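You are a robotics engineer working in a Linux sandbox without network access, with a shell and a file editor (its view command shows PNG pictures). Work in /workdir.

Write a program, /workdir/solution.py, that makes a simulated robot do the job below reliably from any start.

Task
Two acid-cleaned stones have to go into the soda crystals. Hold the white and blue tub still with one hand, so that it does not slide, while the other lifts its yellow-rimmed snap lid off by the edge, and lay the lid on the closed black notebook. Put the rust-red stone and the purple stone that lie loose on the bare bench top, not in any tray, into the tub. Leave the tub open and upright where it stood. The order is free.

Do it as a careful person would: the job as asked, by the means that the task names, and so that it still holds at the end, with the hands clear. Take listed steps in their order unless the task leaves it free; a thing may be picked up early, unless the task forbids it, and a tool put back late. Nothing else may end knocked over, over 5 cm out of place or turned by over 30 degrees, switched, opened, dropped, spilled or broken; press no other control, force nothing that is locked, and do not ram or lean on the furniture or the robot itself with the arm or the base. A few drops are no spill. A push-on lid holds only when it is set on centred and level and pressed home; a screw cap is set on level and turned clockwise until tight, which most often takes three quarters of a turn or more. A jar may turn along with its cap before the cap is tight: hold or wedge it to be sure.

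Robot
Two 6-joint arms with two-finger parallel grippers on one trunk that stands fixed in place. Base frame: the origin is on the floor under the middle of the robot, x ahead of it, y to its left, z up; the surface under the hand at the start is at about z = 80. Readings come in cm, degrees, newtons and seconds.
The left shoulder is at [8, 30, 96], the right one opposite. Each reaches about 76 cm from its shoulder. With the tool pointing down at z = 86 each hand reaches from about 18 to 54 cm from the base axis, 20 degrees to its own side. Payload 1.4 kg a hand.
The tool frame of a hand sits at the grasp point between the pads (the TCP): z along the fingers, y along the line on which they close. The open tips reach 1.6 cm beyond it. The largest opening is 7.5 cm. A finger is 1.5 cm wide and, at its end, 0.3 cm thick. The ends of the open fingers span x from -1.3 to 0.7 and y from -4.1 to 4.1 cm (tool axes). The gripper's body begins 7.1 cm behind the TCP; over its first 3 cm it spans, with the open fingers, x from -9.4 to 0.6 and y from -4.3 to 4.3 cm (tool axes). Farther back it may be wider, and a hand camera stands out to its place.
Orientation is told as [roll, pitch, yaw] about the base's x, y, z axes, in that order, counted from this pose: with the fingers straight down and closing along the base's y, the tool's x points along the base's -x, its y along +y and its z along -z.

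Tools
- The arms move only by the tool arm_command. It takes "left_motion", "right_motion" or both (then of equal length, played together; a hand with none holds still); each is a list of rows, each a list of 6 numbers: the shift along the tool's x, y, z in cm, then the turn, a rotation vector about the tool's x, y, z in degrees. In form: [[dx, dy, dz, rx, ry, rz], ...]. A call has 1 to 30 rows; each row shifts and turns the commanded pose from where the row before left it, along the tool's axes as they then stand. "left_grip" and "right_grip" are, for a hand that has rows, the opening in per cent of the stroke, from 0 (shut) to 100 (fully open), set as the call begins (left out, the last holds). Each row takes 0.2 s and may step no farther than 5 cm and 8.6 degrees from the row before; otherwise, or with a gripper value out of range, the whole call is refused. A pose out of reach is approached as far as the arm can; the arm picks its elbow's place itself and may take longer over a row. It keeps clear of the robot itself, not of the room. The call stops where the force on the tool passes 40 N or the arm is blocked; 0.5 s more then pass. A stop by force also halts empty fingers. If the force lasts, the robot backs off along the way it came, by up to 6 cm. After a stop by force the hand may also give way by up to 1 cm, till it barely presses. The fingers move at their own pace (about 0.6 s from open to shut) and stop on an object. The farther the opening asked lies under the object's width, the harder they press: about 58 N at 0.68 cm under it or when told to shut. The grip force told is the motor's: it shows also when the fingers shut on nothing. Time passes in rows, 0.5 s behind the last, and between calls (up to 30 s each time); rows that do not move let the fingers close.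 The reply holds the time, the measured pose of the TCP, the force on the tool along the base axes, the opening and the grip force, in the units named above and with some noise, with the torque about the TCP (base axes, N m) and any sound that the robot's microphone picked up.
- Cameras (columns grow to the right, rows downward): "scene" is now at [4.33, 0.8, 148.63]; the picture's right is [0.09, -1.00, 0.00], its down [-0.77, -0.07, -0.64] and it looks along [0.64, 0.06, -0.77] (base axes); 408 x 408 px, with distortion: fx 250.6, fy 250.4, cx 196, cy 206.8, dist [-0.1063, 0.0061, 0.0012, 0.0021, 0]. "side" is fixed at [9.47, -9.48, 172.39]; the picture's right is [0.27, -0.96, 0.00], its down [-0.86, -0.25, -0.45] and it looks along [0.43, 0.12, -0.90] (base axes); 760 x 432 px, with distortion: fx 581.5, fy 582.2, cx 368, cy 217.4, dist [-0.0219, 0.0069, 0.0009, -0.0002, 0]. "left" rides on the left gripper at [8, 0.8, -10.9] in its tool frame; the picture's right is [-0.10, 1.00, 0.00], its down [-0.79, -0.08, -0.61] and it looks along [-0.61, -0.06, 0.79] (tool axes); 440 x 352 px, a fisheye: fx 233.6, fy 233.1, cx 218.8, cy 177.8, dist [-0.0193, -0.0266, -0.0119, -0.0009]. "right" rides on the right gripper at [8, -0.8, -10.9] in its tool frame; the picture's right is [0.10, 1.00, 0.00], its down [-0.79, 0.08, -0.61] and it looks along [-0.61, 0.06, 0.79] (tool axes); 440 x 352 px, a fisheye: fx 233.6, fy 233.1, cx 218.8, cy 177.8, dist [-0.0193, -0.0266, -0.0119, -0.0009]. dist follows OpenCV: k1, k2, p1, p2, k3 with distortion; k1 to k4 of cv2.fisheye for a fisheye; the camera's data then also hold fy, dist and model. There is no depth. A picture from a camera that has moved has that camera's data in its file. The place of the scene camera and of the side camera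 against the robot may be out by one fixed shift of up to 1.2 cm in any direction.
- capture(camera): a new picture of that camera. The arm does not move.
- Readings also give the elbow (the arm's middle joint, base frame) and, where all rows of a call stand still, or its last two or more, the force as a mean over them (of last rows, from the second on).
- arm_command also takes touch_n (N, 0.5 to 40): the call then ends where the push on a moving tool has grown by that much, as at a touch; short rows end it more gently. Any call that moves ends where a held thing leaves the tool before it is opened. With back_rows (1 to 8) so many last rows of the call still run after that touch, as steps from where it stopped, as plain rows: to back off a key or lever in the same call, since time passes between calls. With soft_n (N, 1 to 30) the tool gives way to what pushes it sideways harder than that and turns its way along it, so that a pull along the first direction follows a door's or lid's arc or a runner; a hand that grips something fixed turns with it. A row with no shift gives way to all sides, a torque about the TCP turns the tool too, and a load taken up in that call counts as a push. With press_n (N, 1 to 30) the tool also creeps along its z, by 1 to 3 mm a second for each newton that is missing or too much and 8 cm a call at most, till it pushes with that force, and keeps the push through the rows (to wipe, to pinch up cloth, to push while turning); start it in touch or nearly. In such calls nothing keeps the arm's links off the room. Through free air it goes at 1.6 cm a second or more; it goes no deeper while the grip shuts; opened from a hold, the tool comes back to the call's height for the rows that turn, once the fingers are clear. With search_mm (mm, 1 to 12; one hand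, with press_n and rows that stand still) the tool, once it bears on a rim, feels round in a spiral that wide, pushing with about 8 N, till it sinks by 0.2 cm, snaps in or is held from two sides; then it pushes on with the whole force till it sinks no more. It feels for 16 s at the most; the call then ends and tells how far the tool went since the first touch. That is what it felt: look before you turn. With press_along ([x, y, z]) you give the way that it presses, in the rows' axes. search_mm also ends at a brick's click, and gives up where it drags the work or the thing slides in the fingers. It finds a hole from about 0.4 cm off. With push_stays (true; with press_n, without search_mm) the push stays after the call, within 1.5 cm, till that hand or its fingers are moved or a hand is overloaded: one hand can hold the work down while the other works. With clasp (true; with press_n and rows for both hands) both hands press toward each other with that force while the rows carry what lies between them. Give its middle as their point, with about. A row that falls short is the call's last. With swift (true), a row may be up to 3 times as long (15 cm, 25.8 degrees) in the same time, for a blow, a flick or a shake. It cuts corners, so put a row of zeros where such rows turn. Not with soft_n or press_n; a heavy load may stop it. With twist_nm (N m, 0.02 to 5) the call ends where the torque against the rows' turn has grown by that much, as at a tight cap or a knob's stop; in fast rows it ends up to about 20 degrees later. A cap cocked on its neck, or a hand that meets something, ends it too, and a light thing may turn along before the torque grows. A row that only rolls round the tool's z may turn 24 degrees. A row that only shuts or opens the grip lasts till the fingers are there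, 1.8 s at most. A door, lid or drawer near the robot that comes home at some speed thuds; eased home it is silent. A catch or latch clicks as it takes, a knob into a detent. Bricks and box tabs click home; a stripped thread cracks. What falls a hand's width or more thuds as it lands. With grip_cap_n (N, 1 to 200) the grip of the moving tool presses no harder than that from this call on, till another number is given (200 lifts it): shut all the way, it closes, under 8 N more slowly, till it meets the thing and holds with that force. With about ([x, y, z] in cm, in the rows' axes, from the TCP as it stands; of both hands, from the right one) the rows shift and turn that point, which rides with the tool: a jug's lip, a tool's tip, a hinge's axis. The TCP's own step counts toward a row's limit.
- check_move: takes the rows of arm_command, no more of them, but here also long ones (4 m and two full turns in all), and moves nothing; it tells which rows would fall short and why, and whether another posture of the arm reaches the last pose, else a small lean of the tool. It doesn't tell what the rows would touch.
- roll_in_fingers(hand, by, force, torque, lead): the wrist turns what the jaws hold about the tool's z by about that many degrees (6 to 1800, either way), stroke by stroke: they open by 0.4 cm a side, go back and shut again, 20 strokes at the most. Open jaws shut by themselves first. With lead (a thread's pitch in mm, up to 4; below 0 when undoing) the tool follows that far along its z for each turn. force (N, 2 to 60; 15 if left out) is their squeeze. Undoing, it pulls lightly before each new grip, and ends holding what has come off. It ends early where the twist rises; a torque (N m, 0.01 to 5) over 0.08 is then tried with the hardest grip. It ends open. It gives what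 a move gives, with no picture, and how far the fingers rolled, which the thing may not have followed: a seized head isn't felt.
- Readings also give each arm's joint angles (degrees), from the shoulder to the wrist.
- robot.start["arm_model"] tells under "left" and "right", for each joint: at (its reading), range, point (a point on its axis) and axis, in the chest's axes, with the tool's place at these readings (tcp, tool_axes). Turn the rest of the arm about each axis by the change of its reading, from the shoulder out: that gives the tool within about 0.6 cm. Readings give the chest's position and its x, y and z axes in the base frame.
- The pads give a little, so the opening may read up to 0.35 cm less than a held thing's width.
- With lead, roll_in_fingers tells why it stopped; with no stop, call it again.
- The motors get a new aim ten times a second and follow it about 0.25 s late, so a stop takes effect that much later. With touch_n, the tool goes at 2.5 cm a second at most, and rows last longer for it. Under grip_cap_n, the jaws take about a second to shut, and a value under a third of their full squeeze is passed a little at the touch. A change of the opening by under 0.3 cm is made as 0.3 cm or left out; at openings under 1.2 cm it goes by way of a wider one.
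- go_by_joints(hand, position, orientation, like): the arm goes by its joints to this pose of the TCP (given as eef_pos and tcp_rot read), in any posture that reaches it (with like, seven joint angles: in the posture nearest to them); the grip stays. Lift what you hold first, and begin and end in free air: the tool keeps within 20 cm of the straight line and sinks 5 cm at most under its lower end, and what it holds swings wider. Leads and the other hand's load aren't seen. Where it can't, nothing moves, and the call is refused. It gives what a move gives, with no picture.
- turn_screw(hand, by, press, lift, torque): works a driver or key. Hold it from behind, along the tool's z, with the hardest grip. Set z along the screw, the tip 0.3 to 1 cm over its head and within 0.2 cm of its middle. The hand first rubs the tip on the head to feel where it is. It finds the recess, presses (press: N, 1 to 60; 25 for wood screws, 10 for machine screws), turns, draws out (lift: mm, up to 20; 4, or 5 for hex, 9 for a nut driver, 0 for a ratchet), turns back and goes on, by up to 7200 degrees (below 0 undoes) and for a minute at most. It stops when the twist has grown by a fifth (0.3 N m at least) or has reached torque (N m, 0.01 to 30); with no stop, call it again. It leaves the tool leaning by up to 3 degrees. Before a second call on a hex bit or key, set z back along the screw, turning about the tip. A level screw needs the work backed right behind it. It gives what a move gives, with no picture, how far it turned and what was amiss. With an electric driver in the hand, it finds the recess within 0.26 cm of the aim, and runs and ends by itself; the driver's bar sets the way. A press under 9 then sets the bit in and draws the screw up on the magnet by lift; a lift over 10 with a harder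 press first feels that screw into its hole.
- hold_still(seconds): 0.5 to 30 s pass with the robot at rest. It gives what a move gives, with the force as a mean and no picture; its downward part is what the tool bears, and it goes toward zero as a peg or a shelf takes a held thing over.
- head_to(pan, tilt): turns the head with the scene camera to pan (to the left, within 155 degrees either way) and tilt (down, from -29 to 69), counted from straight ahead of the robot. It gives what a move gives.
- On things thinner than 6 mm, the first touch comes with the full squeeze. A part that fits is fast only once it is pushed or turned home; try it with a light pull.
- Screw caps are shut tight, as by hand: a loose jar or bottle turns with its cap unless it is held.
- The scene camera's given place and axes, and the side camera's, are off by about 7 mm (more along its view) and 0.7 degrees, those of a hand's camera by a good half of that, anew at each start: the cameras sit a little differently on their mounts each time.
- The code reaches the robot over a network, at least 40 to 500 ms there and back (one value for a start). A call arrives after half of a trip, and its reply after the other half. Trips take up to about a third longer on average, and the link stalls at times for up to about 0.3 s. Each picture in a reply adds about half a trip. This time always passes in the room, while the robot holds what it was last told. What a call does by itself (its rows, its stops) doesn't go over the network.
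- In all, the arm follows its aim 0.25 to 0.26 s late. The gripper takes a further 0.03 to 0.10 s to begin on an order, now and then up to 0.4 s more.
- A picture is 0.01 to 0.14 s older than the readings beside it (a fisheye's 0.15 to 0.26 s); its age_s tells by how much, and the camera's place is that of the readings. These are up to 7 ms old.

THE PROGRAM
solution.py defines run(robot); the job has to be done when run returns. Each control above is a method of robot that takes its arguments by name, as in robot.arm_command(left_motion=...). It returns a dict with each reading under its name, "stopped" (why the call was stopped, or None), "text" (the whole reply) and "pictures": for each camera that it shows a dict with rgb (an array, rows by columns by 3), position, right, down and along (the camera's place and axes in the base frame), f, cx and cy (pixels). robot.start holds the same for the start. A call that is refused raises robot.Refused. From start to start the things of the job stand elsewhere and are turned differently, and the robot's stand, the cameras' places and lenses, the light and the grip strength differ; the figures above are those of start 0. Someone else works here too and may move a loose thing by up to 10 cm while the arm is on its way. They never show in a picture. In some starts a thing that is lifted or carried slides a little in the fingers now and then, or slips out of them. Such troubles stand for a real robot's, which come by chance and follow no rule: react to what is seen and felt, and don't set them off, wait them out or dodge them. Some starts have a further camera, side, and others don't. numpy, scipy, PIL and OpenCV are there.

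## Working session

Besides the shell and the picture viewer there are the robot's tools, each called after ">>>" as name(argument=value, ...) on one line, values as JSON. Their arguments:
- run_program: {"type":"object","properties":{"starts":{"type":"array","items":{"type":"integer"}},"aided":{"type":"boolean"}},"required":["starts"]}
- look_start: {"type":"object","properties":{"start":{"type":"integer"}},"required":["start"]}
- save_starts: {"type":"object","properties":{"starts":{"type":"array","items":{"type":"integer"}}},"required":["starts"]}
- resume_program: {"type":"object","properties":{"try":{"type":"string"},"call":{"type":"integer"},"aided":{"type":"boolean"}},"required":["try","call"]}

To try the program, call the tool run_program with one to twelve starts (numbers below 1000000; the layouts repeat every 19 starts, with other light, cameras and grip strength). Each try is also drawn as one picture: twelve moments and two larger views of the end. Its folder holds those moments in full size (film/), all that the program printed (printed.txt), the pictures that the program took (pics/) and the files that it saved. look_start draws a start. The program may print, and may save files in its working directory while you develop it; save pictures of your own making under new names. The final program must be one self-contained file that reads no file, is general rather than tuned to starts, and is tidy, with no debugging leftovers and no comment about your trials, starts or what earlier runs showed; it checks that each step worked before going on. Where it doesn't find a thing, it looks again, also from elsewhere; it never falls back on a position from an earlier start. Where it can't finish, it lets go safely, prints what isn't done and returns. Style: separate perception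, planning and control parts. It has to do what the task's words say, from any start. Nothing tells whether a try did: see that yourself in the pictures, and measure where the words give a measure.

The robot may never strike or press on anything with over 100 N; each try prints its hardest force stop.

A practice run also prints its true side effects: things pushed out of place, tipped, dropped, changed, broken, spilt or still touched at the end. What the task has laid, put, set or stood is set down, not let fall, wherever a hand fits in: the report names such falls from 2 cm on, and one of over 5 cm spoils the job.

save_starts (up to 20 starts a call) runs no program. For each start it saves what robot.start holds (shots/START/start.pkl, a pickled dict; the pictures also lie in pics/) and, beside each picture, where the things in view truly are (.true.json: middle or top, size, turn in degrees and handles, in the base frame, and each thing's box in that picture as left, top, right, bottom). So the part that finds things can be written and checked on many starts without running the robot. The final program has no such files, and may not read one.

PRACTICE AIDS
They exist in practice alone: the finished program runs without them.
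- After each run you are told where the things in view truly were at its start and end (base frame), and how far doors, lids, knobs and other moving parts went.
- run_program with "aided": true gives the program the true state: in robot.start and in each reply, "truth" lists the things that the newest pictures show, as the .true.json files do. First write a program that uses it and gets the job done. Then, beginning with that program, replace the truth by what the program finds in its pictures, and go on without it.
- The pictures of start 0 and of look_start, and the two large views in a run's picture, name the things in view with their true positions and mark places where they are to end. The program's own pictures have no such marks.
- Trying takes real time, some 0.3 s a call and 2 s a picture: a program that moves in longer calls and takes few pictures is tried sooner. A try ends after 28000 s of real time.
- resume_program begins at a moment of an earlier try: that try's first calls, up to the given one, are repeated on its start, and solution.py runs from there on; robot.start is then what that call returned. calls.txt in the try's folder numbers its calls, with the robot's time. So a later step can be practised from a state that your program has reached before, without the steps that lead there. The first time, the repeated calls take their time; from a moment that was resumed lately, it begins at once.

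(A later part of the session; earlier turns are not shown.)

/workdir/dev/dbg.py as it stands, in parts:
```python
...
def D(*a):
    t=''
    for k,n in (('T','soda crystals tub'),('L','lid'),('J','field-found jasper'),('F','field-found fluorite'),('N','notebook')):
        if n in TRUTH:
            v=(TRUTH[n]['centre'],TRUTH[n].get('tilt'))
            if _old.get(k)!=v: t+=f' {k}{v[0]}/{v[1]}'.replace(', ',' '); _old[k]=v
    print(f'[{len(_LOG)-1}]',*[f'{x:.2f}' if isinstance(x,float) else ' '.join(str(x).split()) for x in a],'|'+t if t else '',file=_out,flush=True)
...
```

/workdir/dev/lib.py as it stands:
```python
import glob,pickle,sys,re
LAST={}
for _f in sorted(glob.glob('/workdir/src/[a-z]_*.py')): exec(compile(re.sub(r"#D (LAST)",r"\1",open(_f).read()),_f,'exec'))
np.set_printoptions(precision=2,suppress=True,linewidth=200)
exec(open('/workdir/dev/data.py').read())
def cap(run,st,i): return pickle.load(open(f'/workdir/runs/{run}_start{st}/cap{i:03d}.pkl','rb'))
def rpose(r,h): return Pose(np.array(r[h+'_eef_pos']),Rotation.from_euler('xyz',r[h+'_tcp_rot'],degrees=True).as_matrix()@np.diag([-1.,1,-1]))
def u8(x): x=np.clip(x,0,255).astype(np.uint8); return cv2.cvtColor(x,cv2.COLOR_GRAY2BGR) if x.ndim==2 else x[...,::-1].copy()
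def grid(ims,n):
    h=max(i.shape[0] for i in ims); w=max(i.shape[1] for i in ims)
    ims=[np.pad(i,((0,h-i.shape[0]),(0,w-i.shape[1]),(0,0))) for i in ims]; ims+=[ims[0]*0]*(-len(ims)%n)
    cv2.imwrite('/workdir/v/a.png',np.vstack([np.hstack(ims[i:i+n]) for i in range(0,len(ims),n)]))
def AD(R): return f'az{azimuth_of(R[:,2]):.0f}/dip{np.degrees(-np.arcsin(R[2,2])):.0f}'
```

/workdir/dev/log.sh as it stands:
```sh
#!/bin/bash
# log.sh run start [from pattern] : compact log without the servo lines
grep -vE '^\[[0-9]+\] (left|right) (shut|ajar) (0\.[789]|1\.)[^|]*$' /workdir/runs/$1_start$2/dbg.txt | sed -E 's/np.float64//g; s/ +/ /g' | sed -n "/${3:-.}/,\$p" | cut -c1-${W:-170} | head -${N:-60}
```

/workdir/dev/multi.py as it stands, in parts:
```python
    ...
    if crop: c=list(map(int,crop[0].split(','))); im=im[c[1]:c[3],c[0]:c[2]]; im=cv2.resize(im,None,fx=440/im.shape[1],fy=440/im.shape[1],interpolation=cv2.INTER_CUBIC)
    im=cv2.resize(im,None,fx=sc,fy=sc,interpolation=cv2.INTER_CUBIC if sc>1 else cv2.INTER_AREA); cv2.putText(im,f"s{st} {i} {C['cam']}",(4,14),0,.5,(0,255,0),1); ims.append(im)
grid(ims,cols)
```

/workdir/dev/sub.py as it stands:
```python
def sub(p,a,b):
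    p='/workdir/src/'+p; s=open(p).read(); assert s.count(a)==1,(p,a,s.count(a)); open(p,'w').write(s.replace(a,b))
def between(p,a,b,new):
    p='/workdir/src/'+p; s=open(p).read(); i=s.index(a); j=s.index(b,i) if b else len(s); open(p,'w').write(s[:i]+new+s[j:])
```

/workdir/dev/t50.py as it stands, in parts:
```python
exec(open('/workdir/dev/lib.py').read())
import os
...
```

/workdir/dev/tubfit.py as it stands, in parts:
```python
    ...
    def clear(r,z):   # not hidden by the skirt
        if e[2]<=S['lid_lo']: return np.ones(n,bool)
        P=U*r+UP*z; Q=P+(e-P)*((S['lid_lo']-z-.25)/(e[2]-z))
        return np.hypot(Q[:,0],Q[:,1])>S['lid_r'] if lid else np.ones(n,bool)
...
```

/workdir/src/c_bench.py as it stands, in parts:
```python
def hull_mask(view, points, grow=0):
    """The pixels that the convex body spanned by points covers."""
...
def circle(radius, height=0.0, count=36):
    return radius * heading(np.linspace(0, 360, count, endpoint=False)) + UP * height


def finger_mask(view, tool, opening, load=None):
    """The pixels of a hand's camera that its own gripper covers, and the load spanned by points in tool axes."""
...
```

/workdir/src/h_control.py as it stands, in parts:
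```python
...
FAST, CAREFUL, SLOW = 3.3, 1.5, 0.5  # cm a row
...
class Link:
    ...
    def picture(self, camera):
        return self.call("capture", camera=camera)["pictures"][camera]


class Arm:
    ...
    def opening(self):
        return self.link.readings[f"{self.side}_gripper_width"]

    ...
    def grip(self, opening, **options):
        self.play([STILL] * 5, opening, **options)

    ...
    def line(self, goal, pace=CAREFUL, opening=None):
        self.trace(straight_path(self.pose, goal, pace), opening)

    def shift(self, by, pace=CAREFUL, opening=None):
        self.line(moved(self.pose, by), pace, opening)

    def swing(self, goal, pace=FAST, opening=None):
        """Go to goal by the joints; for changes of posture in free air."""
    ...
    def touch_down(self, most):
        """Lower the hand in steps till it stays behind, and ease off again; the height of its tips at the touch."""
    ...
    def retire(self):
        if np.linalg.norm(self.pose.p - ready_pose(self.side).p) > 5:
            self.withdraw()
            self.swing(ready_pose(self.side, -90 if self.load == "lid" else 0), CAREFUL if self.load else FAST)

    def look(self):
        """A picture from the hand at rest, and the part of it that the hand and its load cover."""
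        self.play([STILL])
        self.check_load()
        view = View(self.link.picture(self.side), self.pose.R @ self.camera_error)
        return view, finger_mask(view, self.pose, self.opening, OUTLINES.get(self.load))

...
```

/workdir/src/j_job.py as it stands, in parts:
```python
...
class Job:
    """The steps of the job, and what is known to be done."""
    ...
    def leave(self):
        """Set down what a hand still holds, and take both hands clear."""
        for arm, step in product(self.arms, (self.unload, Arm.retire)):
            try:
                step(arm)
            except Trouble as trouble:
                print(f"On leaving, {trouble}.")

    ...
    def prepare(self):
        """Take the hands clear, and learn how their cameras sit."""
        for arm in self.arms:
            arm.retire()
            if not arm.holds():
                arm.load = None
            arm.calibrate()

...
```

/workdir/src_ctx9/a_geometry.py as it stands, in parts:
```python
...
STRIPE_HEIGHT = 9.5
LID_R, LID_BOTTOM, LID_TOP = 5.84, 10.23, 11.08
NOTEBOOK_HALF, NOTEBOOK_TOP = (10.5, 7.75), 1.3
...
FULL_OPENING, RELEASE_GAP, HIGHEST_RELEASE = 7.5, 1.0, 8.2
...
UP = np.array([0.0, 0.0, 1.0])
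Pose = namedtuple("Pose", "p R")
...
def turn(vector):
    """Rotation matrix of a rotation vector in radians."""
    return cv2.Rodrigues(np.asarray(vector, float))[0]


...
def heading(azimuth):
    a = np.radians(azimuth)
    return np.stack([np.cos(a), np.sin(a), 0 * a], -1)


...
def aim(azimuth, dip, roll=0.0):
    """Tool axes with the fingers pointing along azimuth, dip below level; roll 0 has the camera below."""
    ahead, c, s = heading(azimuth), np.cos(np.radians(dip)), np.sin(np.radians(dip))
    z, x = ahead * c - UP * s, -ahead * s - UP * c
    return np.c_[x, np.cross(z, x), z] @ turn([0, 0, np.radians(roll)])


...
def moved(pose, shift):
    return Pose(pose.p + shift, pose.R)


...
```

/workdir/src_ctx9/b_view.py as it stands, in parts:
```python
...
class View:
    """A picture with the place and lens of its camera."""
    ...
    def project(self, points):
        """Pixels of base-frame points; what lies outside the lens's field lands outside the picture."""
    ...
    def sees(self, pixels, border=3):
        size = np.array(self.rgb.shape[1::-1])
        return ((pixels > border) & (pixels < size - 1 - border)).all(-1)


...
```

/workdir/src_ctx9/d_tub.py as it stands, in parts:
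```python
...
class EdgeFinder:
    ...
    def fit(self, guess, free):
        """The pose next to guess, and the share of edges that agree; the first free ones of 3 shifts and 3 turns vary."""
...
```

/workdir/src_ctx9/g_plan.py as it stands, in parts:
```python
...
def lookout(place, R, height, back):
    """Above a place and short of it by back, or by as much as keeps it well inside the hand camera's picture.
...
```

```bash
cd /workdir && W=190 N=90 dev/log.sh 050 209 | sed -n 5,200p; echo; grep -n -B6 -A4 "TROUBLE" runs/050_start206/dbg.txt | cut -c1-170 | head -30; echo; grep -B5 -A4 "TROUBLE" runs/050_start200/dbg.txt | cut -c1-170
```

```text
[10] force 21 
[11] thumb w0.11 phi94 gap0.09 h8.64 lean6.3 [-1. 9. -1.] [ 2. -8. 1.] 
[12] thumb w0.11 phi94 gap0.07 h8.62 lean5.5 [ 0. 15. -2.] [ 3. -16. 2.] 
[12] pried heard: pop 1.80 
[16] pinched 0.84 
[17] STOP stopped in row 8 (left hand): the held thing left the tool; the commanded pose is now the 
[17] TROUBLE the left arm stopped in row 8 (left hand): the held thing left the tool; the commanded pose is now the measured one 
[18] scene 0.65 foot [42.59 18.78] nb [46.25 38.25] lid None purp [54.18 -5.66] 1.00 rust [50.34 3.14] 0.98 rust [ 79.53 -34. ] 0.81 
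[19] left ajar 0.67 foot [44.88 13.95 79.2 ] tilt [6.26 6.29] tcp [-7.9 16.26 18.89] 
[20] OpeningPlan(brace=Brace(azimuth=84, dip=24), thumb=Thumb(phi=84, dip=8), pinch=Pinch(phi=100, dip=8)) 
[24] left ajar 0.45 
[24] TROUBLE the left hand doesn't see the tub where it stood 
[24] STOP stopped in row 3 (left hand): the arm was blocked; the commanded pose is now the measured 
[24] SHORT left row 2: joint 4 at its end (1 is at the shoulder); short by 0.8 cm and 1.0 degrees) 
[24] TROUBLE the left arm stopped in row 3 (left hand): the arm was blocked; the commanded pose is now the measured one 
[24] SHORT left row 1: joint 4 at its end (1 is at the shoulder); short by 0.8 cm and 0.0 degrees) 
[24] SHORT left row 2: joint 4 at its end (1 is at the shoulder); short by 2.5 cm and 1.0 degrees) 
[25] scene 0.78 foot [44.1 14.86] nb [46.25 38.25] lid None rust [50.36 3.19] 1.00 purp [54.23 -5.69] 1.00 rust [ 79.5 -34. ] 0.83 
[25] pick purple stone left az-36/dip52 7.50 4.00 direct 
[26] left near [54.23 -5.69 81.4 ] purp [54.15 -3.46] purp [54.06 -3.39] 
[26] regrasp az-35/dip60 7.50 4.43 
[27] left near [54.15 -3.46 81.4 ] purp [54.06 -3.51] purp [54.09 -3.54] 
[27] touch 79.65 [0.29 0.68 0.65 0.74 0.46 0.04 0.03] [-0. 0. 6.] 
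[28] at stone [-0.17 0.02 -0.01] 
[29] held 3.46 3.46 
[30] left open 0.79 foot [44.72 16.5 79.36] tilt [ 0.18 -0.62] tcp [-4.56 -0.14 20.83] 
[30] release 6.10 [ 0.08 -0.03 6.73] az-19/dip72 
[31] left open 0.85 foot [44.72 16.6 79.47] tilt [ 1.16 -1.47] tcp [ 0.02 0.02 14.43] 
[32] left open 0.87 foot [44.87 16.38 79.55] tilt [ 1.54 -1.38] tcp [-0.2 0.13 6.44] 
[32] in [-0.28 0.16 -0.29] 3.42 
[32] opened 1.03 
[33] left open 0.86 foot [44.68 16.42 79.53] tilt [ 1.45 -1.37] tcp [-0.03 0.21 14.26] 
[33] out 
[34] scene 0.76 foot [44.17 14.86] nb [46.25 38.25] lid [41.25 26.75 82.15] rust [50.31 3.14] 1.00 rust [ 79.44 -33.96] 0.82 
[34] pick rust-red stone right az37/dip68 7.50 4.79 direct 
[35] right near [50.31 3.14 81.4 ] rust [52.83 6.37] rust [52.55 6.2 ] 
[35] regrasp az88/dip46 7.50 2.49 
[36] right near [52.55 6.2 81.4 ] rust [51.32 6.17] rust [51.35 6.17] 
[36] touch 81.22 [ 0.73 0.31 -0. 0.07] [-2. -2. 5.] 
[37] at stone [-0.07 -0.1 -0.01] 
[38] held 0.00 0.00 
[38] TROUBLE the right hand has lost the rust-red stone 
[39] scene 0.77 foot [44.17 14.86] nb [46.25 38.25] lid [41.25 26.75 82.15] rust [51.21 4.71] 1.00 rust [ 79.57 -33.98] 0.82 
[39] pick rust-red stone right az48/dip46 7.50 3.06 direct 
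[40] right near [51.21 4.71 81.4 ] rust [53.71 8.82] rust [53.78 8.57] 
[40] regrasp az59/dip46 7.50 0.56 
[41] right near [53.78 8.57 81.4 ] rust [52.41 8.51] rust [52.41 8.46] 
[41] touch 81.55 [0.65 0.25 0.05 0.03] [ 0. -1. 5.] 
[42] at stone [-0.05 -0.03 0.02] 
[43] held 3.23 3.19 
[44] right open 0.93 foot [45.56 18.34 81.89] tilt [-3.1 -2.94] tcp [-3.15 -5.66 19.02] 
[44] release 8.50 [0.63 0.77 8.87] az51/dip40 
[44] STOP stopped in row 3 (right hand): the held thing left the tool; the commanded pose is now the 
[44] heard: thud 
[44] TROUBLE the right arm stopped in row 3 (right hand): the held thing left the tool; the commanded pose is now the measured one 
[45] scene 0.79 foot [44.15 15.12] nb [46.25 38.25] lid [41.25 26.5 82.15] rust [ 79.51 -33.92] 0.80 
[46] left near [56.45 19.34 80. ] 
[47] right near [ 44. -12. 80.] 
[48] right near [ 62. -12. 80.] 
[49] left near [44. 12. 80.] 
[50] left near [62. 12. 80.] 
[51] left near [44. 36. 80.] 
[52] left near [62. 36. 80.] 
[53] right near [ 44. -36. 80.] 
[54] right near [ 62. -36. 80.] 
[54] TROUBLE no stone is found on the bench 
[55] scene 0.79 foot [44.15 15.12] nb [46.25 38.25] lid [41.25 26.75 82.15] rust [ 79.46 -33.92] 0.80 
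[55] TROUBLE the lid lies off the notebook 
[56] scene 0.80 foot [44.15 15.12] nb [46.25 38.25] lid [41.25 26.5 82.15] rust [ 79.42 -33.94] 0.81 
[56] TROUBLE the lid lies off the notebook 
[57] scene 0.79 foot [44.15 15.12] nb [46.25 38.25] lid [41.25 26.75 82.15] rust [ 79.49 -33.95] 0.80 
[57] TROUBLE the lid lies off the notebook 

53-[36] held 3.98 3.98 
54-[37] right open 0.88 foot [45.75 2.65 81.23] tilt [-5.57 -4.03] tcp [-2.69 -2.53 19.85] 
55-[37] release 6.90 [0.48 0.4 7.5 ] az39/dip66 
56-[38] right open 0.96 foot [45.45 2.15 81.21] tilt [-5.41 -2.74] tcp [ 0.86 0.32 13.88] 
57-[39] right open 0.90 foot [45.48 2.19 81.24] tilt [-5.38 -2.73] tcp [ 0.23 0.34 14.02] 
58-[39] STOP stopped in row 11 (right hand): the held thing left the tool; the commanded pose is now th 
59:[39] TROUBLE the right arm stopped in row 11 (right hand): the held thing left the tool; the commanded pose is now the measured one 
60-[40] scene 0.74 foot [44.49 1.42] nb [46.75 32.25] lid [47. 31.75 82.15] 
61-[41] left near [57.48 1.83 80. ] 
62-[42] right near [ 44. -12. 80.] 
63-[43] right near [ 62. -12. 80.] 
64-[44] left near [44. 12. 80.] 
65-[45] left near [62. 12. 80.] 
66-[46] left near [44. 36. 80.] 
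67-[47] left near [62. 36. 80.] 
68-[48] right near [ 44. -36. 80.] 
69-[49] right near [ 62. -36. 80.] 
70:[49] TROUBLE no stone is found on the bench 
71-[50] scene 0.72 foot [44.5 1.42] nb [46.75 32.25] lid [46.75 31.75 82.15] 

[37] touch 80.04 [0.55 0.7 0.5 0.59 0.26 0.03 0.02] [ 1. 1. 10.] 
[38] scene 0.79 foot [51.26 13.07] nb [51.5 29.5] lid [51.5 29.5 82.15] rust [ 34.65 -38.01] 1.00 rust [44.48 -3.55] 0.99 dim [ 70.64 -39.17] 0.84 rust [ 82.37 -37.29] 0.
[38] pick rust-red stone right az-16/dip68 7.50 5.00 relay 
[38] handover [ 44. -18. 81.4] az18/dip68 
[39] right near [ 34.65 -38.01 81.4 ] 
[39] TROUBLE the rust-red stone isn't where it was seen 
[40] scene 0.78 foot [51.24 13.07] nb [51.5 29.5] lid [51.5 29.5 82.15] rust [44.43 -3.57] 0.99 dim [ 70.2 -39.2] 0.88 rust [ 82.38 -37.29] 0.64 dim [75.62 57.22] 0.60 
[40] pick rust-red stone left az-41/dip68 7.50 5.00 direct 
[41] left near [44.43 -3.57 81.4 ] rust [42.92 -1.03] rust [42.92 -1.01] 
[41] regrasp az-40/dip68 7.50 5.00 
```

View /workdir/runs/050_start209/film.png

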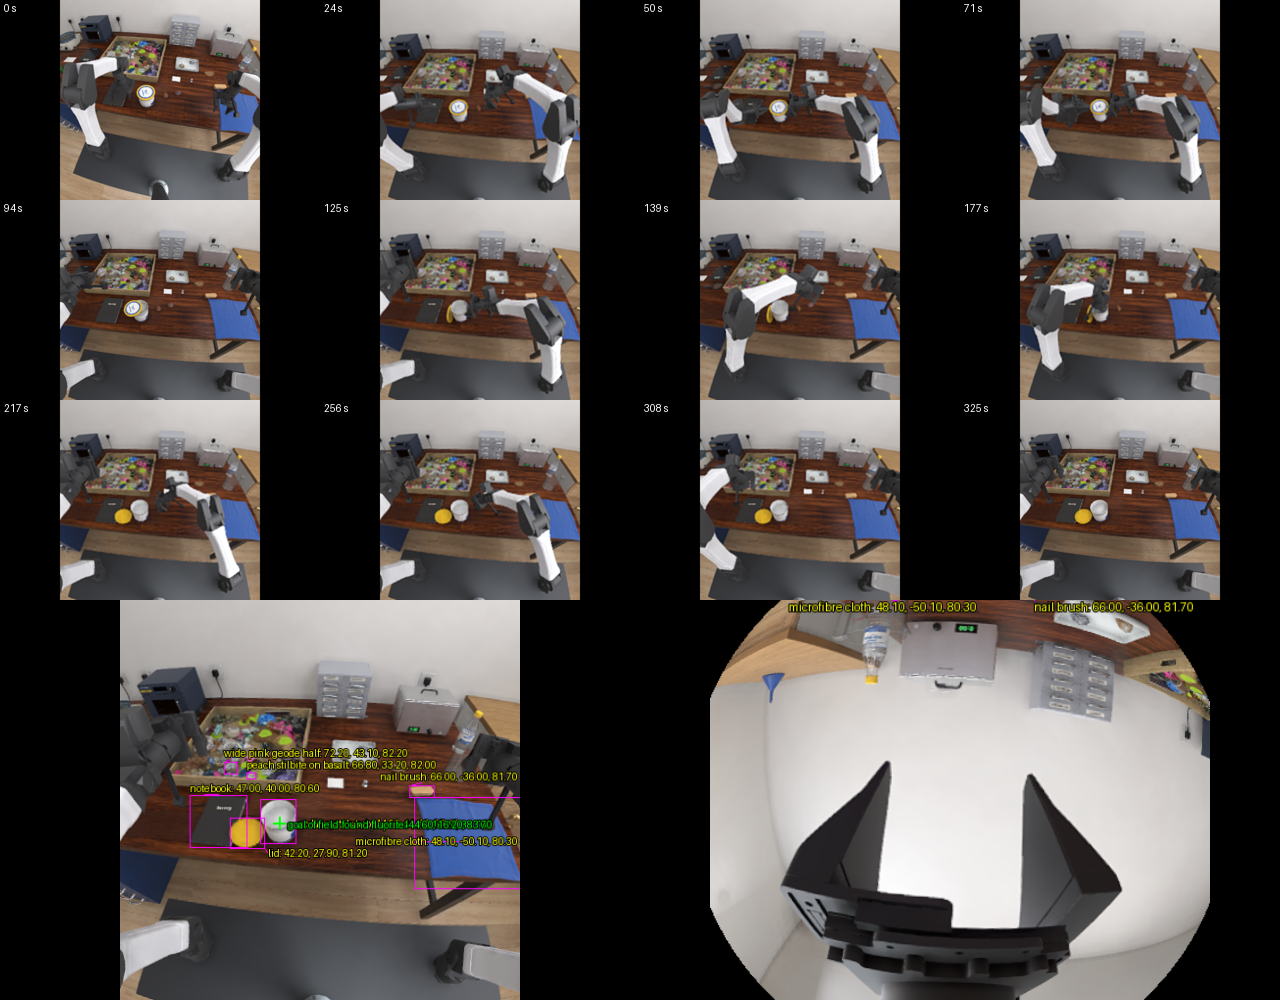

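```bash
cd /workdir && cat src/b_view.py | sed -n 5,60p; python3 dev/multi.py 4 0.75 050:209:18:60,130,230,270 050:209:19 050:209:20 050:209:23 050:209:24 050:209:25:60,130,230,270 050:209:30 050:209:34:60,130,230,270 050:209:49 050:209:51 050:209:52 050:209:33
```

```text
class View:
    """A picture with the place and lens of its camera."""

    def __init__(self, picture, shift=0.0):
        self.rgb = np.asarray(picture["rgb"]).astype(np.float32)
        self.p = np.array(picture["position"], float) + shift
        self.R = Rotation.from_matrix(np.c_[picture["right"], picture["down"], picture["along"]]).as_matrix()
        self.focal = np.array([picture["f"], picture.get("fy", picture["f"])])
        self.centre = np.array([picture["cx"], picture["cy"]])
        self.dist = np.r_[picture.get("dist", []), np.zeros(5)]
        self.fisheye = picture.get("model") == "fisheye"

    def project(self, points):
        """Pixels of base-frame points; what lies outside the lens's field lands outside the picture."""
        local, k = (np.asarray(points, float) - self.p) @ self.R, self.dist
        x, y, z = local[..., 0], local[..., 1], local[..., 2]
        radius = np.hypot(x, y) + 1e-9
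        angle = np.arctan2(radius, z)
        if self.fisheye:
            a2 = angle ** 2
            gain = angle * (1 + a2 * (k[0] + a2 * (k[1] + a2 * (k[2] + a2 * k[3])))) / radius
            u, v = x * gain, y * gain
        else:
            x, y = x / np.maximum(z, 1e-3), y / np.maximum(z, 1e-3)
            r2 = np.minimum(x * x + y * y, 4.0)
            gain = 1 + r2 * (k[0] + r2 * (k[1] + r2 * k[4]))
            u = x * gain + 2 * k[2] * x * y + k[3] * (r2 + 2 * x * x)
            v = y * gain + k[2] * (r2 + 2 * y * y) + 2 * k[3] * x * y
        pixels = np.stack([u, v], -1) * self.focal + self.centre
        return np.where((angle < 1.0)[..., None], pixels, -99.0)

    def sees(self, pixels, border=3):
        size = np.array(self.rgb.shape[1::-1])
        return ((pixels > border) & (pixels < size - 1 - border)).all(-1)


def sample(image, pixels):
    """Values of image at an array of (column, row) pairs; zero outside."""
    pixels = np.asarray(pixels, np.float32)
    flat = pixels.reshape(-1, 2)
    flat = np.vstack([flat, np.zeros((-len(flat) % 512, 2), np.float32)]).reshape(-1, 512, 2)
    values = cv2.remap(image, flat[..., 0], flat[..., 1], cv2.INTER_LINEAR, borderMode=cv2.BORDER_CONSTANT)
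    return values.reshape((-1,) + image.shape[2:])[:pixels.size // 2].reshape(pixels.shape[:-1] + image.shape[2:])
```

View /workdir/v/a.png

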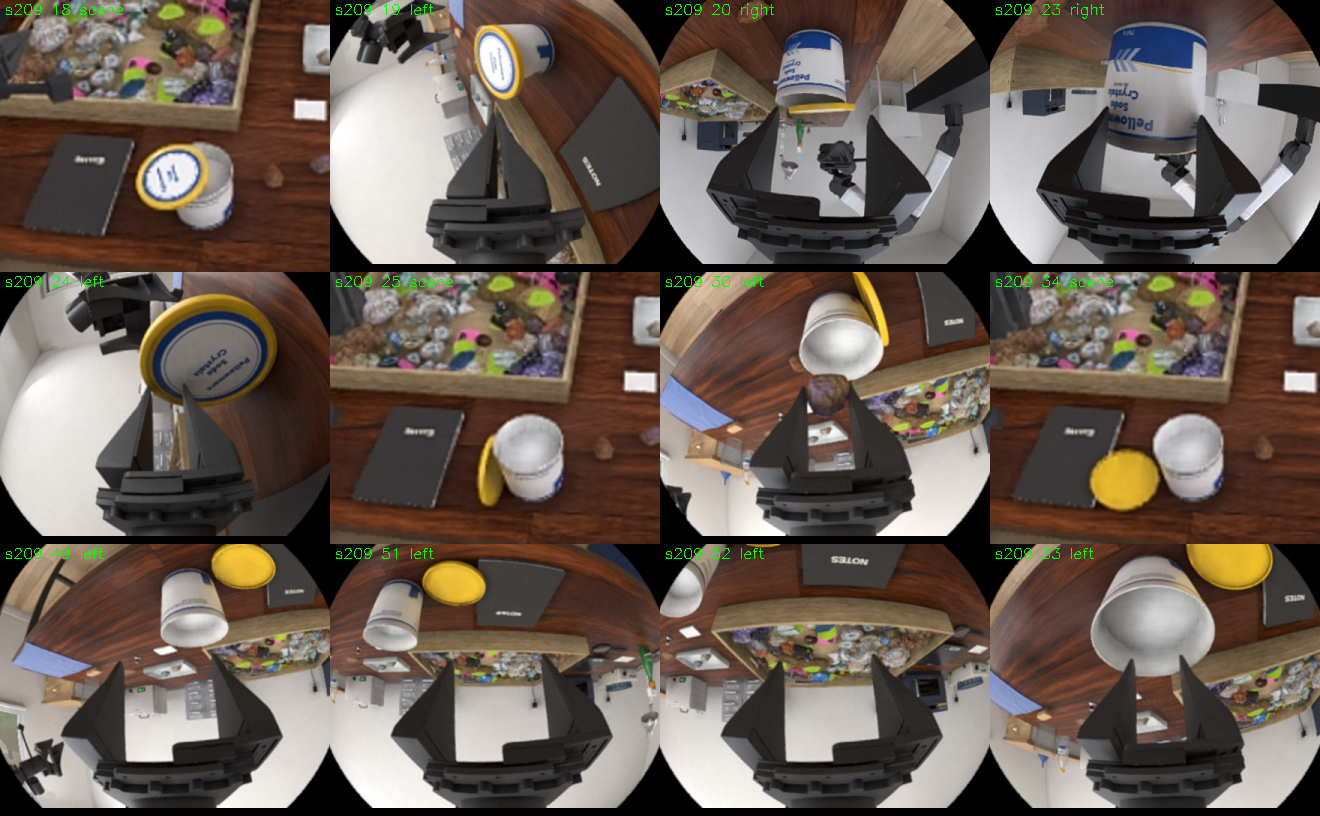

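```bash
cd /workdir && cat > src/e_lid.py <<'E'


def lid_points(lid, grow=0.0):
    """The two rims of the lid; its frame lies at its middle, with z square to its faces."""
    return lid.p + np.vstack([circle(LID_R + grow, side * (LID_THICK / 2 + grow), 48) for side in (-1, 1)]) @ lid.R.T


def yellow_patch(view, near, reach):
    """The pixels of the largest yellow patch within reach of near, and of those that lie by it; None if there is none."""
    red, green, blue = np.moveaxis(cv2.GaussianBlur(view.rgb, (0, 0), 0.6) + 4, -1, 0)
    yellow = (blue < 0.55 * green) & (green > 0.66 * red) & (green - blue > 25)
    yellow &= hull_mask(view, near + reach * np.vstack([circle(1), circle(0.7, 0.7), circle(0.7, -0.7), UP, -UP]))
    if not yellow.any():
        return None
    strong = ndimage.binary_opening(yellow & (blue < 0.42 * green) | (green - blue > 90) & yellow, np.ones((2, 2)))
    labels, _ = ndimage.label(ndimage.binary_dilation(strong, iterations=2))
    sizes = np.bincount(labels[strong], minlength=2)
    scale = view.focal[0] / np.linalg.norm(near - view.p)
    if sizes.max() < 5 * scale ** 2:
        return None
    patch = yellow & (labels == sizes.argmax())
    return patch & (green - blue > 0.45 * ndimage.maximum_filter(np.where(patch, green - blue, 0), 7))


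def lid_poses(view, near, reach, hidden=None):
    """The frames of the loose lid that match its outline; one picture mostly leaves two."""
    patch = yellow_patch(view, near, reach)
    if patch is None:
        return []
    pixels, ways = np.argwhere(patch)[:, ::-1], heading(np.arange(0, 360, 10))[:, :2]
    ends = pixels[(pixels @ ways.T).argmax(0)]
    free = view.sees(ends) & (np.linalg.norm(ends - view.centre, axis=1) < 0.9 * view.focal[0])
    if hidden is not None:
        free &= ~hidden[tuple(ends.T[::-1])]
    ways, ends = ways[free], ends[free]
    if len(ways) < 18:
        return []

    def frame(values):
        return Pose(values[:3], turn(np.r_[values[3:], 0]))

    def misses(values):
        return (view.project(lid_points(frame(values))) @ ways.T).max(0) - (ends * ways).sum(1) - 0.4

    start = least_squares(lambda p: np.r_[view.project(p) - ends.mean(0), np.linalg.norm(p - view.p) - np.linalg.norm(near - view.p)], near).x
    fits = [least_squares(misses, np.r_[start, tilt[:2]], loss="cauchy", f_scale=0.7, max_nfev=40)
            for tilt in np.vstack([np.zeros(3), circle(1.1, count=6)])]
    best = min(fit.cost for fit in fits)
    #D LAST['lidfits']=[(fit.cost/len(ways),fit.x) for fit in fits]
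    return [frame(fit.x) for fit in fits if fit.cost < min(2 * best + 0.05 * len(ways), 0.45 * len(ways))]
E
sed -i 's/^LID_R, LID_BOTTOM, LID_TOP = 5.84, 10.23, 11.08/LID_R, LID_BOTTOM, LID_TOP, LID_THICK = 5.84, 10.23, 11.08, 0.85/' src/a_geometry.py
cat > dev/t51.py <<'E'
exec(open('/workdir/dev/lib.py').read())
ims=[]
for a in sys.argv[1:]:
    run,st,i,*near=a.split(':'); C=cap(run,st,int(i)); view=View(C['pic']); near=np.array(eval(near[0])) if near else np.array([44,27,85.])
    hidden=None if C['cam']=='scene' else finger_mask(view,rpose(C['r'],C['cam']),C['r'][C['cam']+'_gripper_width'])
    LAST.clear(); P=lid_poses(view,near,14,hidden); im=u8(view.rgb); patch=yellow_patch(view,near,14)
    if patch is not None: im[patch]=im[patch]//2+np.array([100,0,100],np.uint8)
    c=view.project(near) if patch is None else np.argwhere(patch).mean(0)[::-1]; r=int(11*view.focal[0]/np.linalg.norm(near-view.p)); z=160/r
    im=cv2.warpAffine(im,np.array([[z,0,160-z*c[0]],[0,z,160-z*c[1]]]),(320,320),flags=cv2.INTER_NEAREST)
    seen=[]; T=[(t['centre'],t.get('tilt')) for t in C['truth'] or [] if t['name']=='lid']
    for L in P:
        if any(abs(L.R[:,2]@n)>0.995 for n in seen): continue
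        seen.append(L.R[:,2])
        for p in (view.project(lid_points(L))-c)*z+160: cv2.circle(im,tuple(map(int,p)),1,[(0,255,0),(255,255,0),(0,0,255)][min(len(seen)-1,2)],-1)
        T.append(f'{L.p} n{L.R[:,2]*np.sign(L.R[2,2])}')
    print(a,C['cam'],'cost %.2f'%min([f[0] for f in LAST.get('lidfits',[(9,)])]),*T)
    cv2.putText(im,f'{st} {i}',(4,14),0,.5,(0,255,0),1); ims.append(im)
grid(ims,4)
E
time python3 dev/t51.py 050:209:18 050:209:19 050:209:20 050:209:24 050:209:25 050:209:30 050:209:34 050:209:49 050:209:51 049:142:20:47,37,82 049:137:43:47,34,82 049:134:43:57,39,82
```

```text
050:209:18 scene cost 0.22 [44.34 20.28 84.93] n[0.36 0.08 0.93] [44.11 20.22 84.6 ] n[0.93 0.36 0.02]
050:209:19 left cost 0.16 [43.12 19.58 90.46] n[-0.03  0.14  0.99] [42.69 19.99 89.48] n[ 0.57 -0.59  0.58]
050:209:20 right cost 0.04 [38.35 67.06 81.76] n[-0.02  0.41  0.91] [38.35 67.15 81.94] n[ 0.   -0.02  1.  ]
050:209:24 left cost 0.15 [42.3  21.65 85.42] n[-0.06 -1.    0.02] [40.79 20.42 86.27] n[-0.84  0.14  0.52]
050:209:25 scene cost 0.11 [44.18 23.32 79.83] n[-0.35  0.82  0.45] [44.24 23.1  79.75] n[ 0.04 -1.    0.09]
050:209:30 left cost 0.15 [51.72 23.42 74.  ] n[-0.26  0.96  0.07] [48.32 22.93 77.98] n[ 0.06 -0.98  0.17] [46.34 24.09 80.24] n[0.1  0.99 0.05]
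050:209:34 scene cost 0.02 [41.31 26.49 81.9 ] n[ 0.02 -0.13  0.99] [41.07 26.41 81.7 ] n[-0.81 -0.42  0.42]
050:209:49 left cost 0.02 [42.05 29.03 81.07] n[ 0.02 -0.17  0.99] [40.97 29.11 80.7 ] n[-0.99 -0.1   0.12]
050:209:51 left cost 0.05 [41.04 28.28 80.38] n[ 0.04 -0.16  0.99] [40.37 28.63 79.73] n[ 0.94 -0.35  0.  ]
049:142:20:47,37,82 scene cost 0.01 ([46.5, 37.2, 81.8], 180) [47.07 35.86 81.18] n[-0.01  0.01  1.  ] [46.87 35.69 80.93] n[-0.75 -0.63  0.19]
049:137:43:47,34,82 scene cost 0.03 ([46.7, 34.4, 81.8], 0) [64.15 48.25 43.29] n[0.84 0.38 0.39] [64.26 48.3  43.31] n[0.64 0.23 0.73]
049:134:43:57,39,82 scene cost 9.00 ([56.8, 39.4, 81.8], 0)
real	0m3.739s
user	0m2.304s
sys	0m0.149s
```

View /workdir/v/a.png

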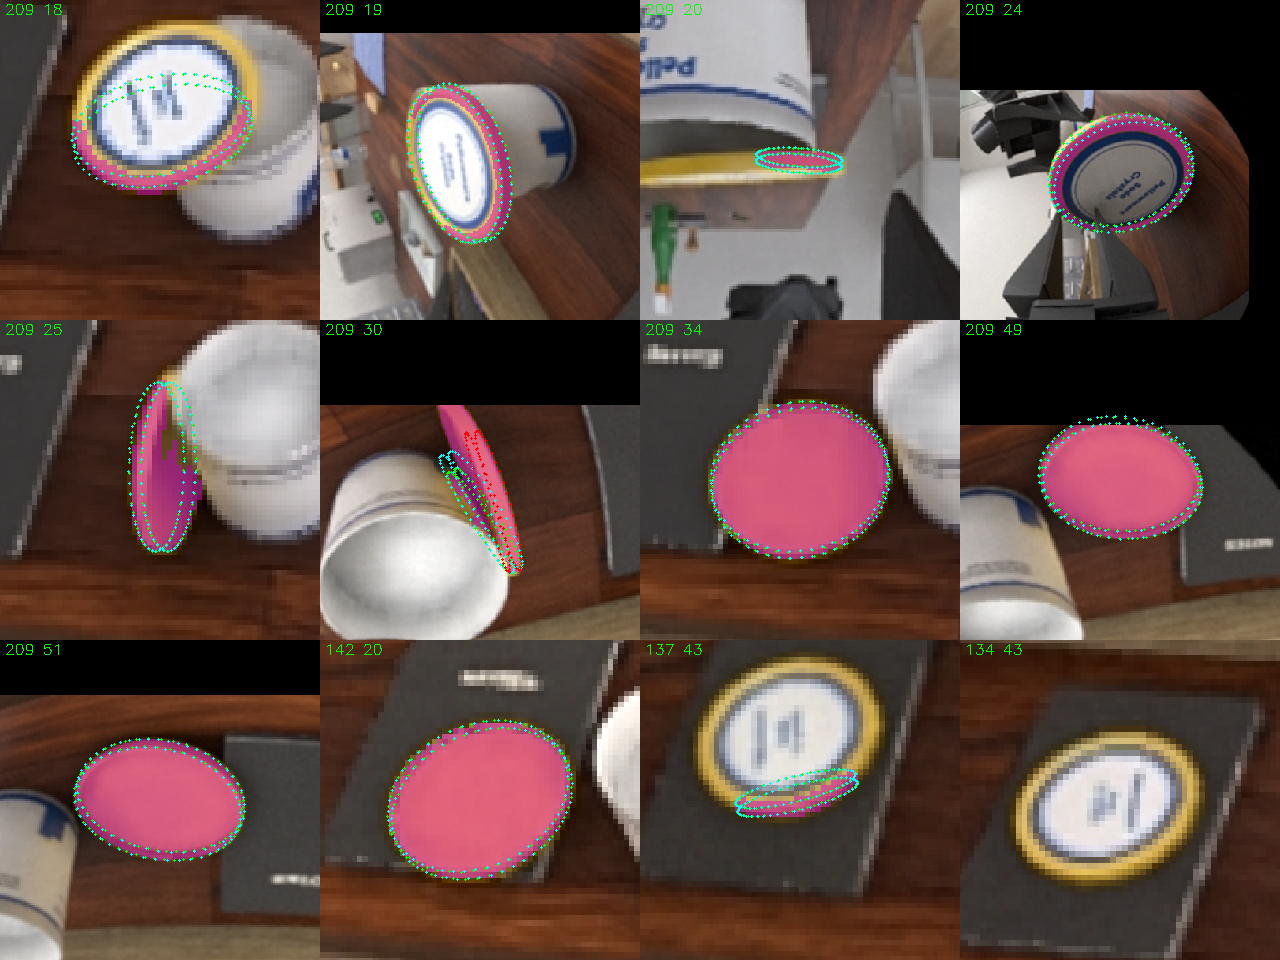

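```bash
cd /workdir && cat > /tmp/e.py <<'E'
exec(open('/workdir/dev/sub.py').read())
between('e_lid.py','def yellow_patch','def lid_poses','''def yellow_patch(view, near, reach):
    """The pixels of the largest yellow patch within reach of near; None if there is none."""
    red, green, blue = np.moveaxis(cv2.GaussianBlur(view.rgb, (0, 0), 0.6), -1, 0)
    around = hull_mask(view, near + reach * np.vstack([circle(1), circle(0.7, 0.7), circle(0.7, -0.7), UP, -UP]))
    yellowness = np.where(around & (green > 0.62 * red) & (green < red), green - blue, 0)
    core = yellowness > np.maximum(0.3 * green + 22, 0.5 * yellowness.max() - 25)
    labels, _ = ndimage.label(ndimage.binary_dilation(core, iterations=2))
    sizes = np.bincount(labels[core], minlength=2)
    if sizes.max() * (np.linalg.norm(near - view.p) / view.focal[0]) ** 2 < 6:
        return None
    return (labels == sizes.argmax()) & (yellowness > np.maximum(0.48 * ndimage.maximum_filter(yellowness, 5), 25))


''')
E
cat dev/sub.py; python3 /tmp/e.py; python3 dev/t51.py 050:209:18 050:209:19 050:209:20 050:209:24 050:209:25 050:209:30 050:209:34 050:209:49 050:209:51 049:142:20:47,37,82 049:137:43:47,34,82 049:134:43:57,39,82
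```

```text
def sub(p,a,b):
    p='/workdir/src/'+p; s=open(p).read(); assert s.count(a)==1,(p,a,s.count(a)); open(p,'w').write(s.replace(a,b))
def between(p,a,b,new):
    p='/workdir/src/'+p; s=open(p).read(); i=s.index(a); j=s.index(b,i) if b else len(s); open(p,'w').write(s[:i]+new+s[j:])
050:209:18 scene cost 0.02 [41.56 18.28 92.24] n[-0.06  0.14  0.99] [41.33 18.05 91.96] n[-0.79 -0.54  0.3 ]
050:209:19 left cost 0.06 [43.03 19.68 90.62] n[-0.04  0.17  0.98] [42.6  20.02 89.58] n[ 0.58 -0.59  0.56]
050:209:20 right cost 0.02 [43.34 21.01 92.27] n[-0.12  0.12  0.99] [43.36 20.97 92.09] n[-0.11  0.27  0.96]
050:209:24 left cost 0.12 [42.25 21.82 85.53] n[-0.06 -1.    0.04] [40.75 20.26 86.23] n[-0.86  0.22  0.47]
050:209:25 scene cost 0.10 [41.96 21.85 84.18] n[-0.33  0.83  0.44] [42.01 21.61 84.13] n[ 0.03 -1.    0.05]
050:209:30 left cost 0.15 [47.01 24.1  79.77] n[0.11 0.99 0.05] [51.65 23.89 74.42] n[-0.14  0.98  0.13] [50.32 24.79 76.  ] n[-0.01  0.96  0.29]
050:209:34 scene cost 0.02 [41.38 26.52 81.83] n[ 0.01 -0.12  0.99] [41.13 26.42 81.65] n[-0.8  -0.42  0.43]
050:209:49 left cost 0.03 [41.99 29.04 81.11] n[ 0.02 -0.16  0.99] [40.94 29.1  80.72] n[-0.99 -0.11  0.12]
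050:209:51 left cost 0.04 [41.04 28.29 80.38] n[ 0.03 -0.16  0.99] [40.35 28.62 79.75] n[-0.94  0.35  0.  ]
049:142:20:47,37,82 scene cost 0.02 ([46.5, 37.2, 81.8], 180) [47.13 35.91 81.03] n[-0.02  0.01  1.  ] [46.93 35.74 80.81] n[-0.74 -0.64  0.2 ]
049:137:43:47,34,82 scene cost 0.02 ([46.7, 34.4, 81.8], 0) [44.98 31.55 84.21] n[ 0.01 -0.    1.  ] [44.76 31.39 83.96] n[-0.78 -0.58  0.23]
049:134:43:57,39,82 scene cost 0.07 ([56.8, 39.4, 81.8], 0) [54.13 37.9  85.02] n[0.04 0.01 1.  ] [53.96 37.78 84.73] n[0.81 0.58 0.01]
```

View /workdir/v/a.png

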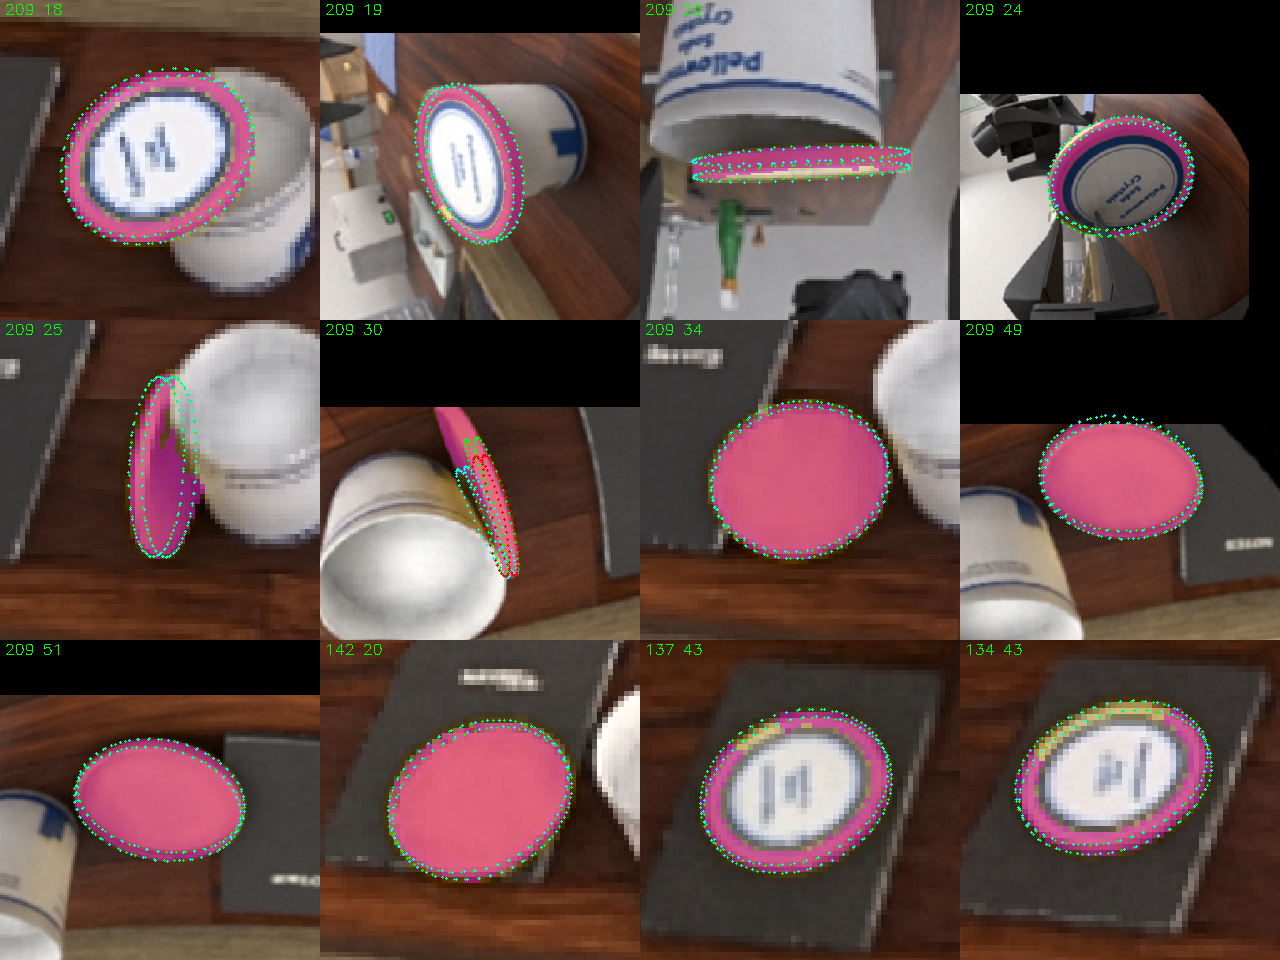

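```bash
cd /workdir && sed -i 's/core = yellowness > np.maximum(0.3 \* green + 22, 0.5 \* yellowness.max() - 25)/core = yellowness > 0.3 * green + 22/' src/e_lid.py && cat src/f_kin.py | sed -n 1,116p | grep -n "def \|\"\"\"" ; grep -n "head_to" runs/050_start201/calls.txt | head -3
cat > dev/x1.py <<'E'

def see_lid(arm, near, normal):
    view, hidden = arm.look()
    P = lid_poses(view, near, 10, hidden)
    L = max(P, key=lambda L: abs(L.R[:, 2] @ normal))
    D('lid', L.p, L.R[:, 2])
    return L

def run(robot):
    job = Job(robot); left = job.left
    job.prepare()
    near = np.array([52, 39.5, 81.8])
    for mode, dip, cap in (('chord', 66, 200), ('wedge', 45, 200), ('wedge', 45, 8), ('wedge', 57, 15), ('wedge', 33, 15)):
      try:
        az = 0 if mode == 'chord' else -25
        left.swing(lookout(near, aim(az, 55), 13, 8), opening=FULL_OPENING)
        L = see_lid(left, near, UP); near = L.p
        D(mode, dip, cap)
        if mode == 'chord':
            R = aim(az, dip)
            tip = L.p - heading(az) * 4.75
            pose = Pose(tip - R @ [0.7, 0, 1.6] + heading(az) * 0.0, R)
            left.line(moved(pose, 2 * UP - 1.5 * heading(az)))
            left.touch_down(5)
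            left.shift(2.0 * heading(az), SLOW)
            left.link.picture('left')
            left.grip(0.0, grip_cap_n=cap)
        else:
            R = aim(az, dip, -90)
            tip = L.p - heading(az) * (LID_R - 0.3)
            pose = Pose(tip - 1.6 * R[:, 2], R)
            left.swing(moved(pose, 6 * UP - 2 * heading(az)), opening=2.4)
            L = see_lid(left, near, UP)
            pose = Pose(L.p - heading(az) * (LID_R - 0.3) - 1.6 * R[:, 2], R)
            left.line(moved(pose, 2.5 * UP))
            left.touch_down(5)
            left.link.picture('left')
            for w in (2.0, 1.6, 1.2):
                left.shift(-0.3 * UP, SLOW, opening=w)
            left.link.picture('left')
            left.grip(0.0, grip_cap_n=cap)
        left.link.picture('left'); D('shut', left.opening)
        try: left.shift(2.5 * UP, SLOW)
        except Trouble as t: D(t)
        left.link.picture('left'); D('raised', left.opening)
        left.shift(-2 * UP, SLOW); left.grip(FULL_OPENING if mode == 'chord' else 3.0, grip_cap_n=200)
        left.shift(-2 * heading(az) + 1 * UP); left.shift(8 * UP)
      except Trouble as t:
        D('TROUBLE', t); left.retire()
    job.leave()
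E
dev/build.sh dev/x1.py
```

```text
7:    """One arm's chain of six joints."""
11:    def __init__(self, model, chest):
20:    def chain(self, q):
21:        """The tool's pose, and a point and the axis of each joint."""
30:    def forward(self, q):
33:    def refine(self, goal, q, margin):
34:        """Joint angles next to q that come closest to goal, and the remaining error."""
47:    def solve(self, goal, near=None, margin=3.0):
48:        """Joint angles that reach goal, or None."""
56:    def loaded(self, q, force, ahead):
57:        """The joint aim with which the soft arm, held at q, presses with force along a line through the TCP plus ahead."""
61:    def play(self, pose):
62:        """How far friction lets each joint lag behind its aim; the shoulder's grows with the reach."""
65:    def leading(self, pose, q, lag):
66:        """The aim that leads the tool at pose, with joint angles q, by lag."""
69:    def reaches(self, poses):
77:    def can_press(self, pose, force, ahead):
78:        """Whether the aim for that press lies within the joints' ranges and leaves the elbow bent."""
83:    def bearing(self, place):
87:def pose_gap(start, end):
88:    """The length of a move, with two degrees counted as one cm."""
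92:def straight_path(start, end, pace):
97:def joint_path(kinematics, start, end, count):
101:def paced_joint_path(kinematics, start, end, pace):
106:def rows_along(poses):
107:    """Rows for arm_command that lead from the first pose through the others."""
112:def ready_pose(side, roll=0.0):
113:    """Raised, out of the head camera's way, with the fingers standing against the far wall."""
13:13 15.8 s head_to
89:89 113.5 s head_to
91:91 115.5 s head_to
```

>>> resume_program(try="050_start201", call=90, aided=true)

```text
start 201: the program ran to its end; ended at 271 s after 135 calls; force stops 0; side effects: none; picture: runs/051_start201/film.png
truly, at the start (base frame, cm): soda crystals tub middle [43.7, 12.3, 85.4], turned 16.0 degrees; field-found jasper middle [48.4, -4.9, 81.4], turned 146.0 degrees; field-found fluorite middle [61.6, 9.1, 81.4], turned 29.0 degrees; notebook middle [52.0, 40.0, 80.6], turned -90.0 degrees; lid middle [43.7, 12.3, 90.6], turned 16.0 degrees; microfibre cloth middle [53.1, -50.1, 80.3], its own corners [[36.5, -33.1, 80.3], [36.3, -65.5, 80.4], [68.6, -66.3, 80.3], [68.8, -34.0, 80.5]], 100% lying open; nail brush middle [71.0, -36.0, 81.7], turned -80.0 degrees; green stilbite note middle [71.2, 33.4, 80.8], its own corners [[69.0, 36.4, 80.8], [68.9, 30.6, 80.8], [74.1, 31.7, 80.8], [73.8, 35.5, 80.8]], 100% lying open; peach stilbite on basalt middle [71.8, 33.2, 82.0], turned -90.0 degrees; green bismuth note middle [72.4, 27.0, 80.8], its own corners [[70.1, 29.3, 80.9], [69.6, 25.1, 80.8], [74.8, 24.3, 80.8], [74.6, 29.8, 80.8]], 100% lying open; bismuth crystal middle [72.2, 25.6, 81.6], turned -90.0 degrees; red agate geode middle [71.5, 40.5, 81.9], turned -90.0 degrees; big amethyst cluster middle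 [71.2, 17.7, 82.9], turned -90.0 degrees; alabaster slab middle [75.9, 27.0, 81.4], turned -90.0 degrees; long dark amethyst middle [75.5, 20.9, 82.4], turned -90.0 degrees; blue agate slice middle [76.4, 36.5, 81.1], turned -90.0 degrees
truly, at the end (base frame, cm): soda crystals tub middle [44.0, 12.0, 85.4], turned 14.0 degrees; field-found jasper middle [48.4, -4.9, 81.4], turned 146.0 degrees; field-found fluorite middle [61.6, 9.1, 81.4], turned 29.0 degrees; notebook middle [51.9, 40.0, 80.6], turned -90.0 degrees; lid middle [58.2, 37.3, 81.8], turned 29.0 degrees; microfibre cloth middle [53.1, -50.1, 80.3], its own corners [[36.5, -33.1, 80.3], [36.3, -65.5, 80.4], [68.6, -66.3, 80.3], [68.8, -34.0, 80.5]], 100% lying open; nail brush middle [71.0, -36.0, 81.7], turned -80.0 degrees; red agate geode middle [71.5, 40.5, 81.9], turned -90.0 degrees; peach stilbite on basalt middle [71.8, 33.2, 82.0], turned -90.0 degrees; green stilbite note middle [71.2, 33.4, 80.8], its own corners [[69.0, 36.4, 80.8], [68.9, 30.6, 80.8], [74.1, 31.7, 80.8], [73.8, 35.5, 80.8]], 100% lying open; bismuth crystal middle [72.2, 25.6, 81.6], turned -90.0 degrees; green bismuth note middle [72.4, 27.0, 80.8], its own corners [[70.1, 29.3, 80.9], [69.6, 25.1, 80.8], [74.8, 24.3, 80.8], [74.6, 29.8, 80.8]], 100% lying open; big amethyst cluster middle [71.2, 17.7, 82.9], turned -90.0 degrees; wide pink geode half middle [77.2, 43.1, 82.2], turned -90.0 degrees; small grey geode half middle [75.4, 46.9, 81.6], turned -90.0 degrees; blue agate slice middle [76.4, 36.5, 81.1], turned -90.0 degrees
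```

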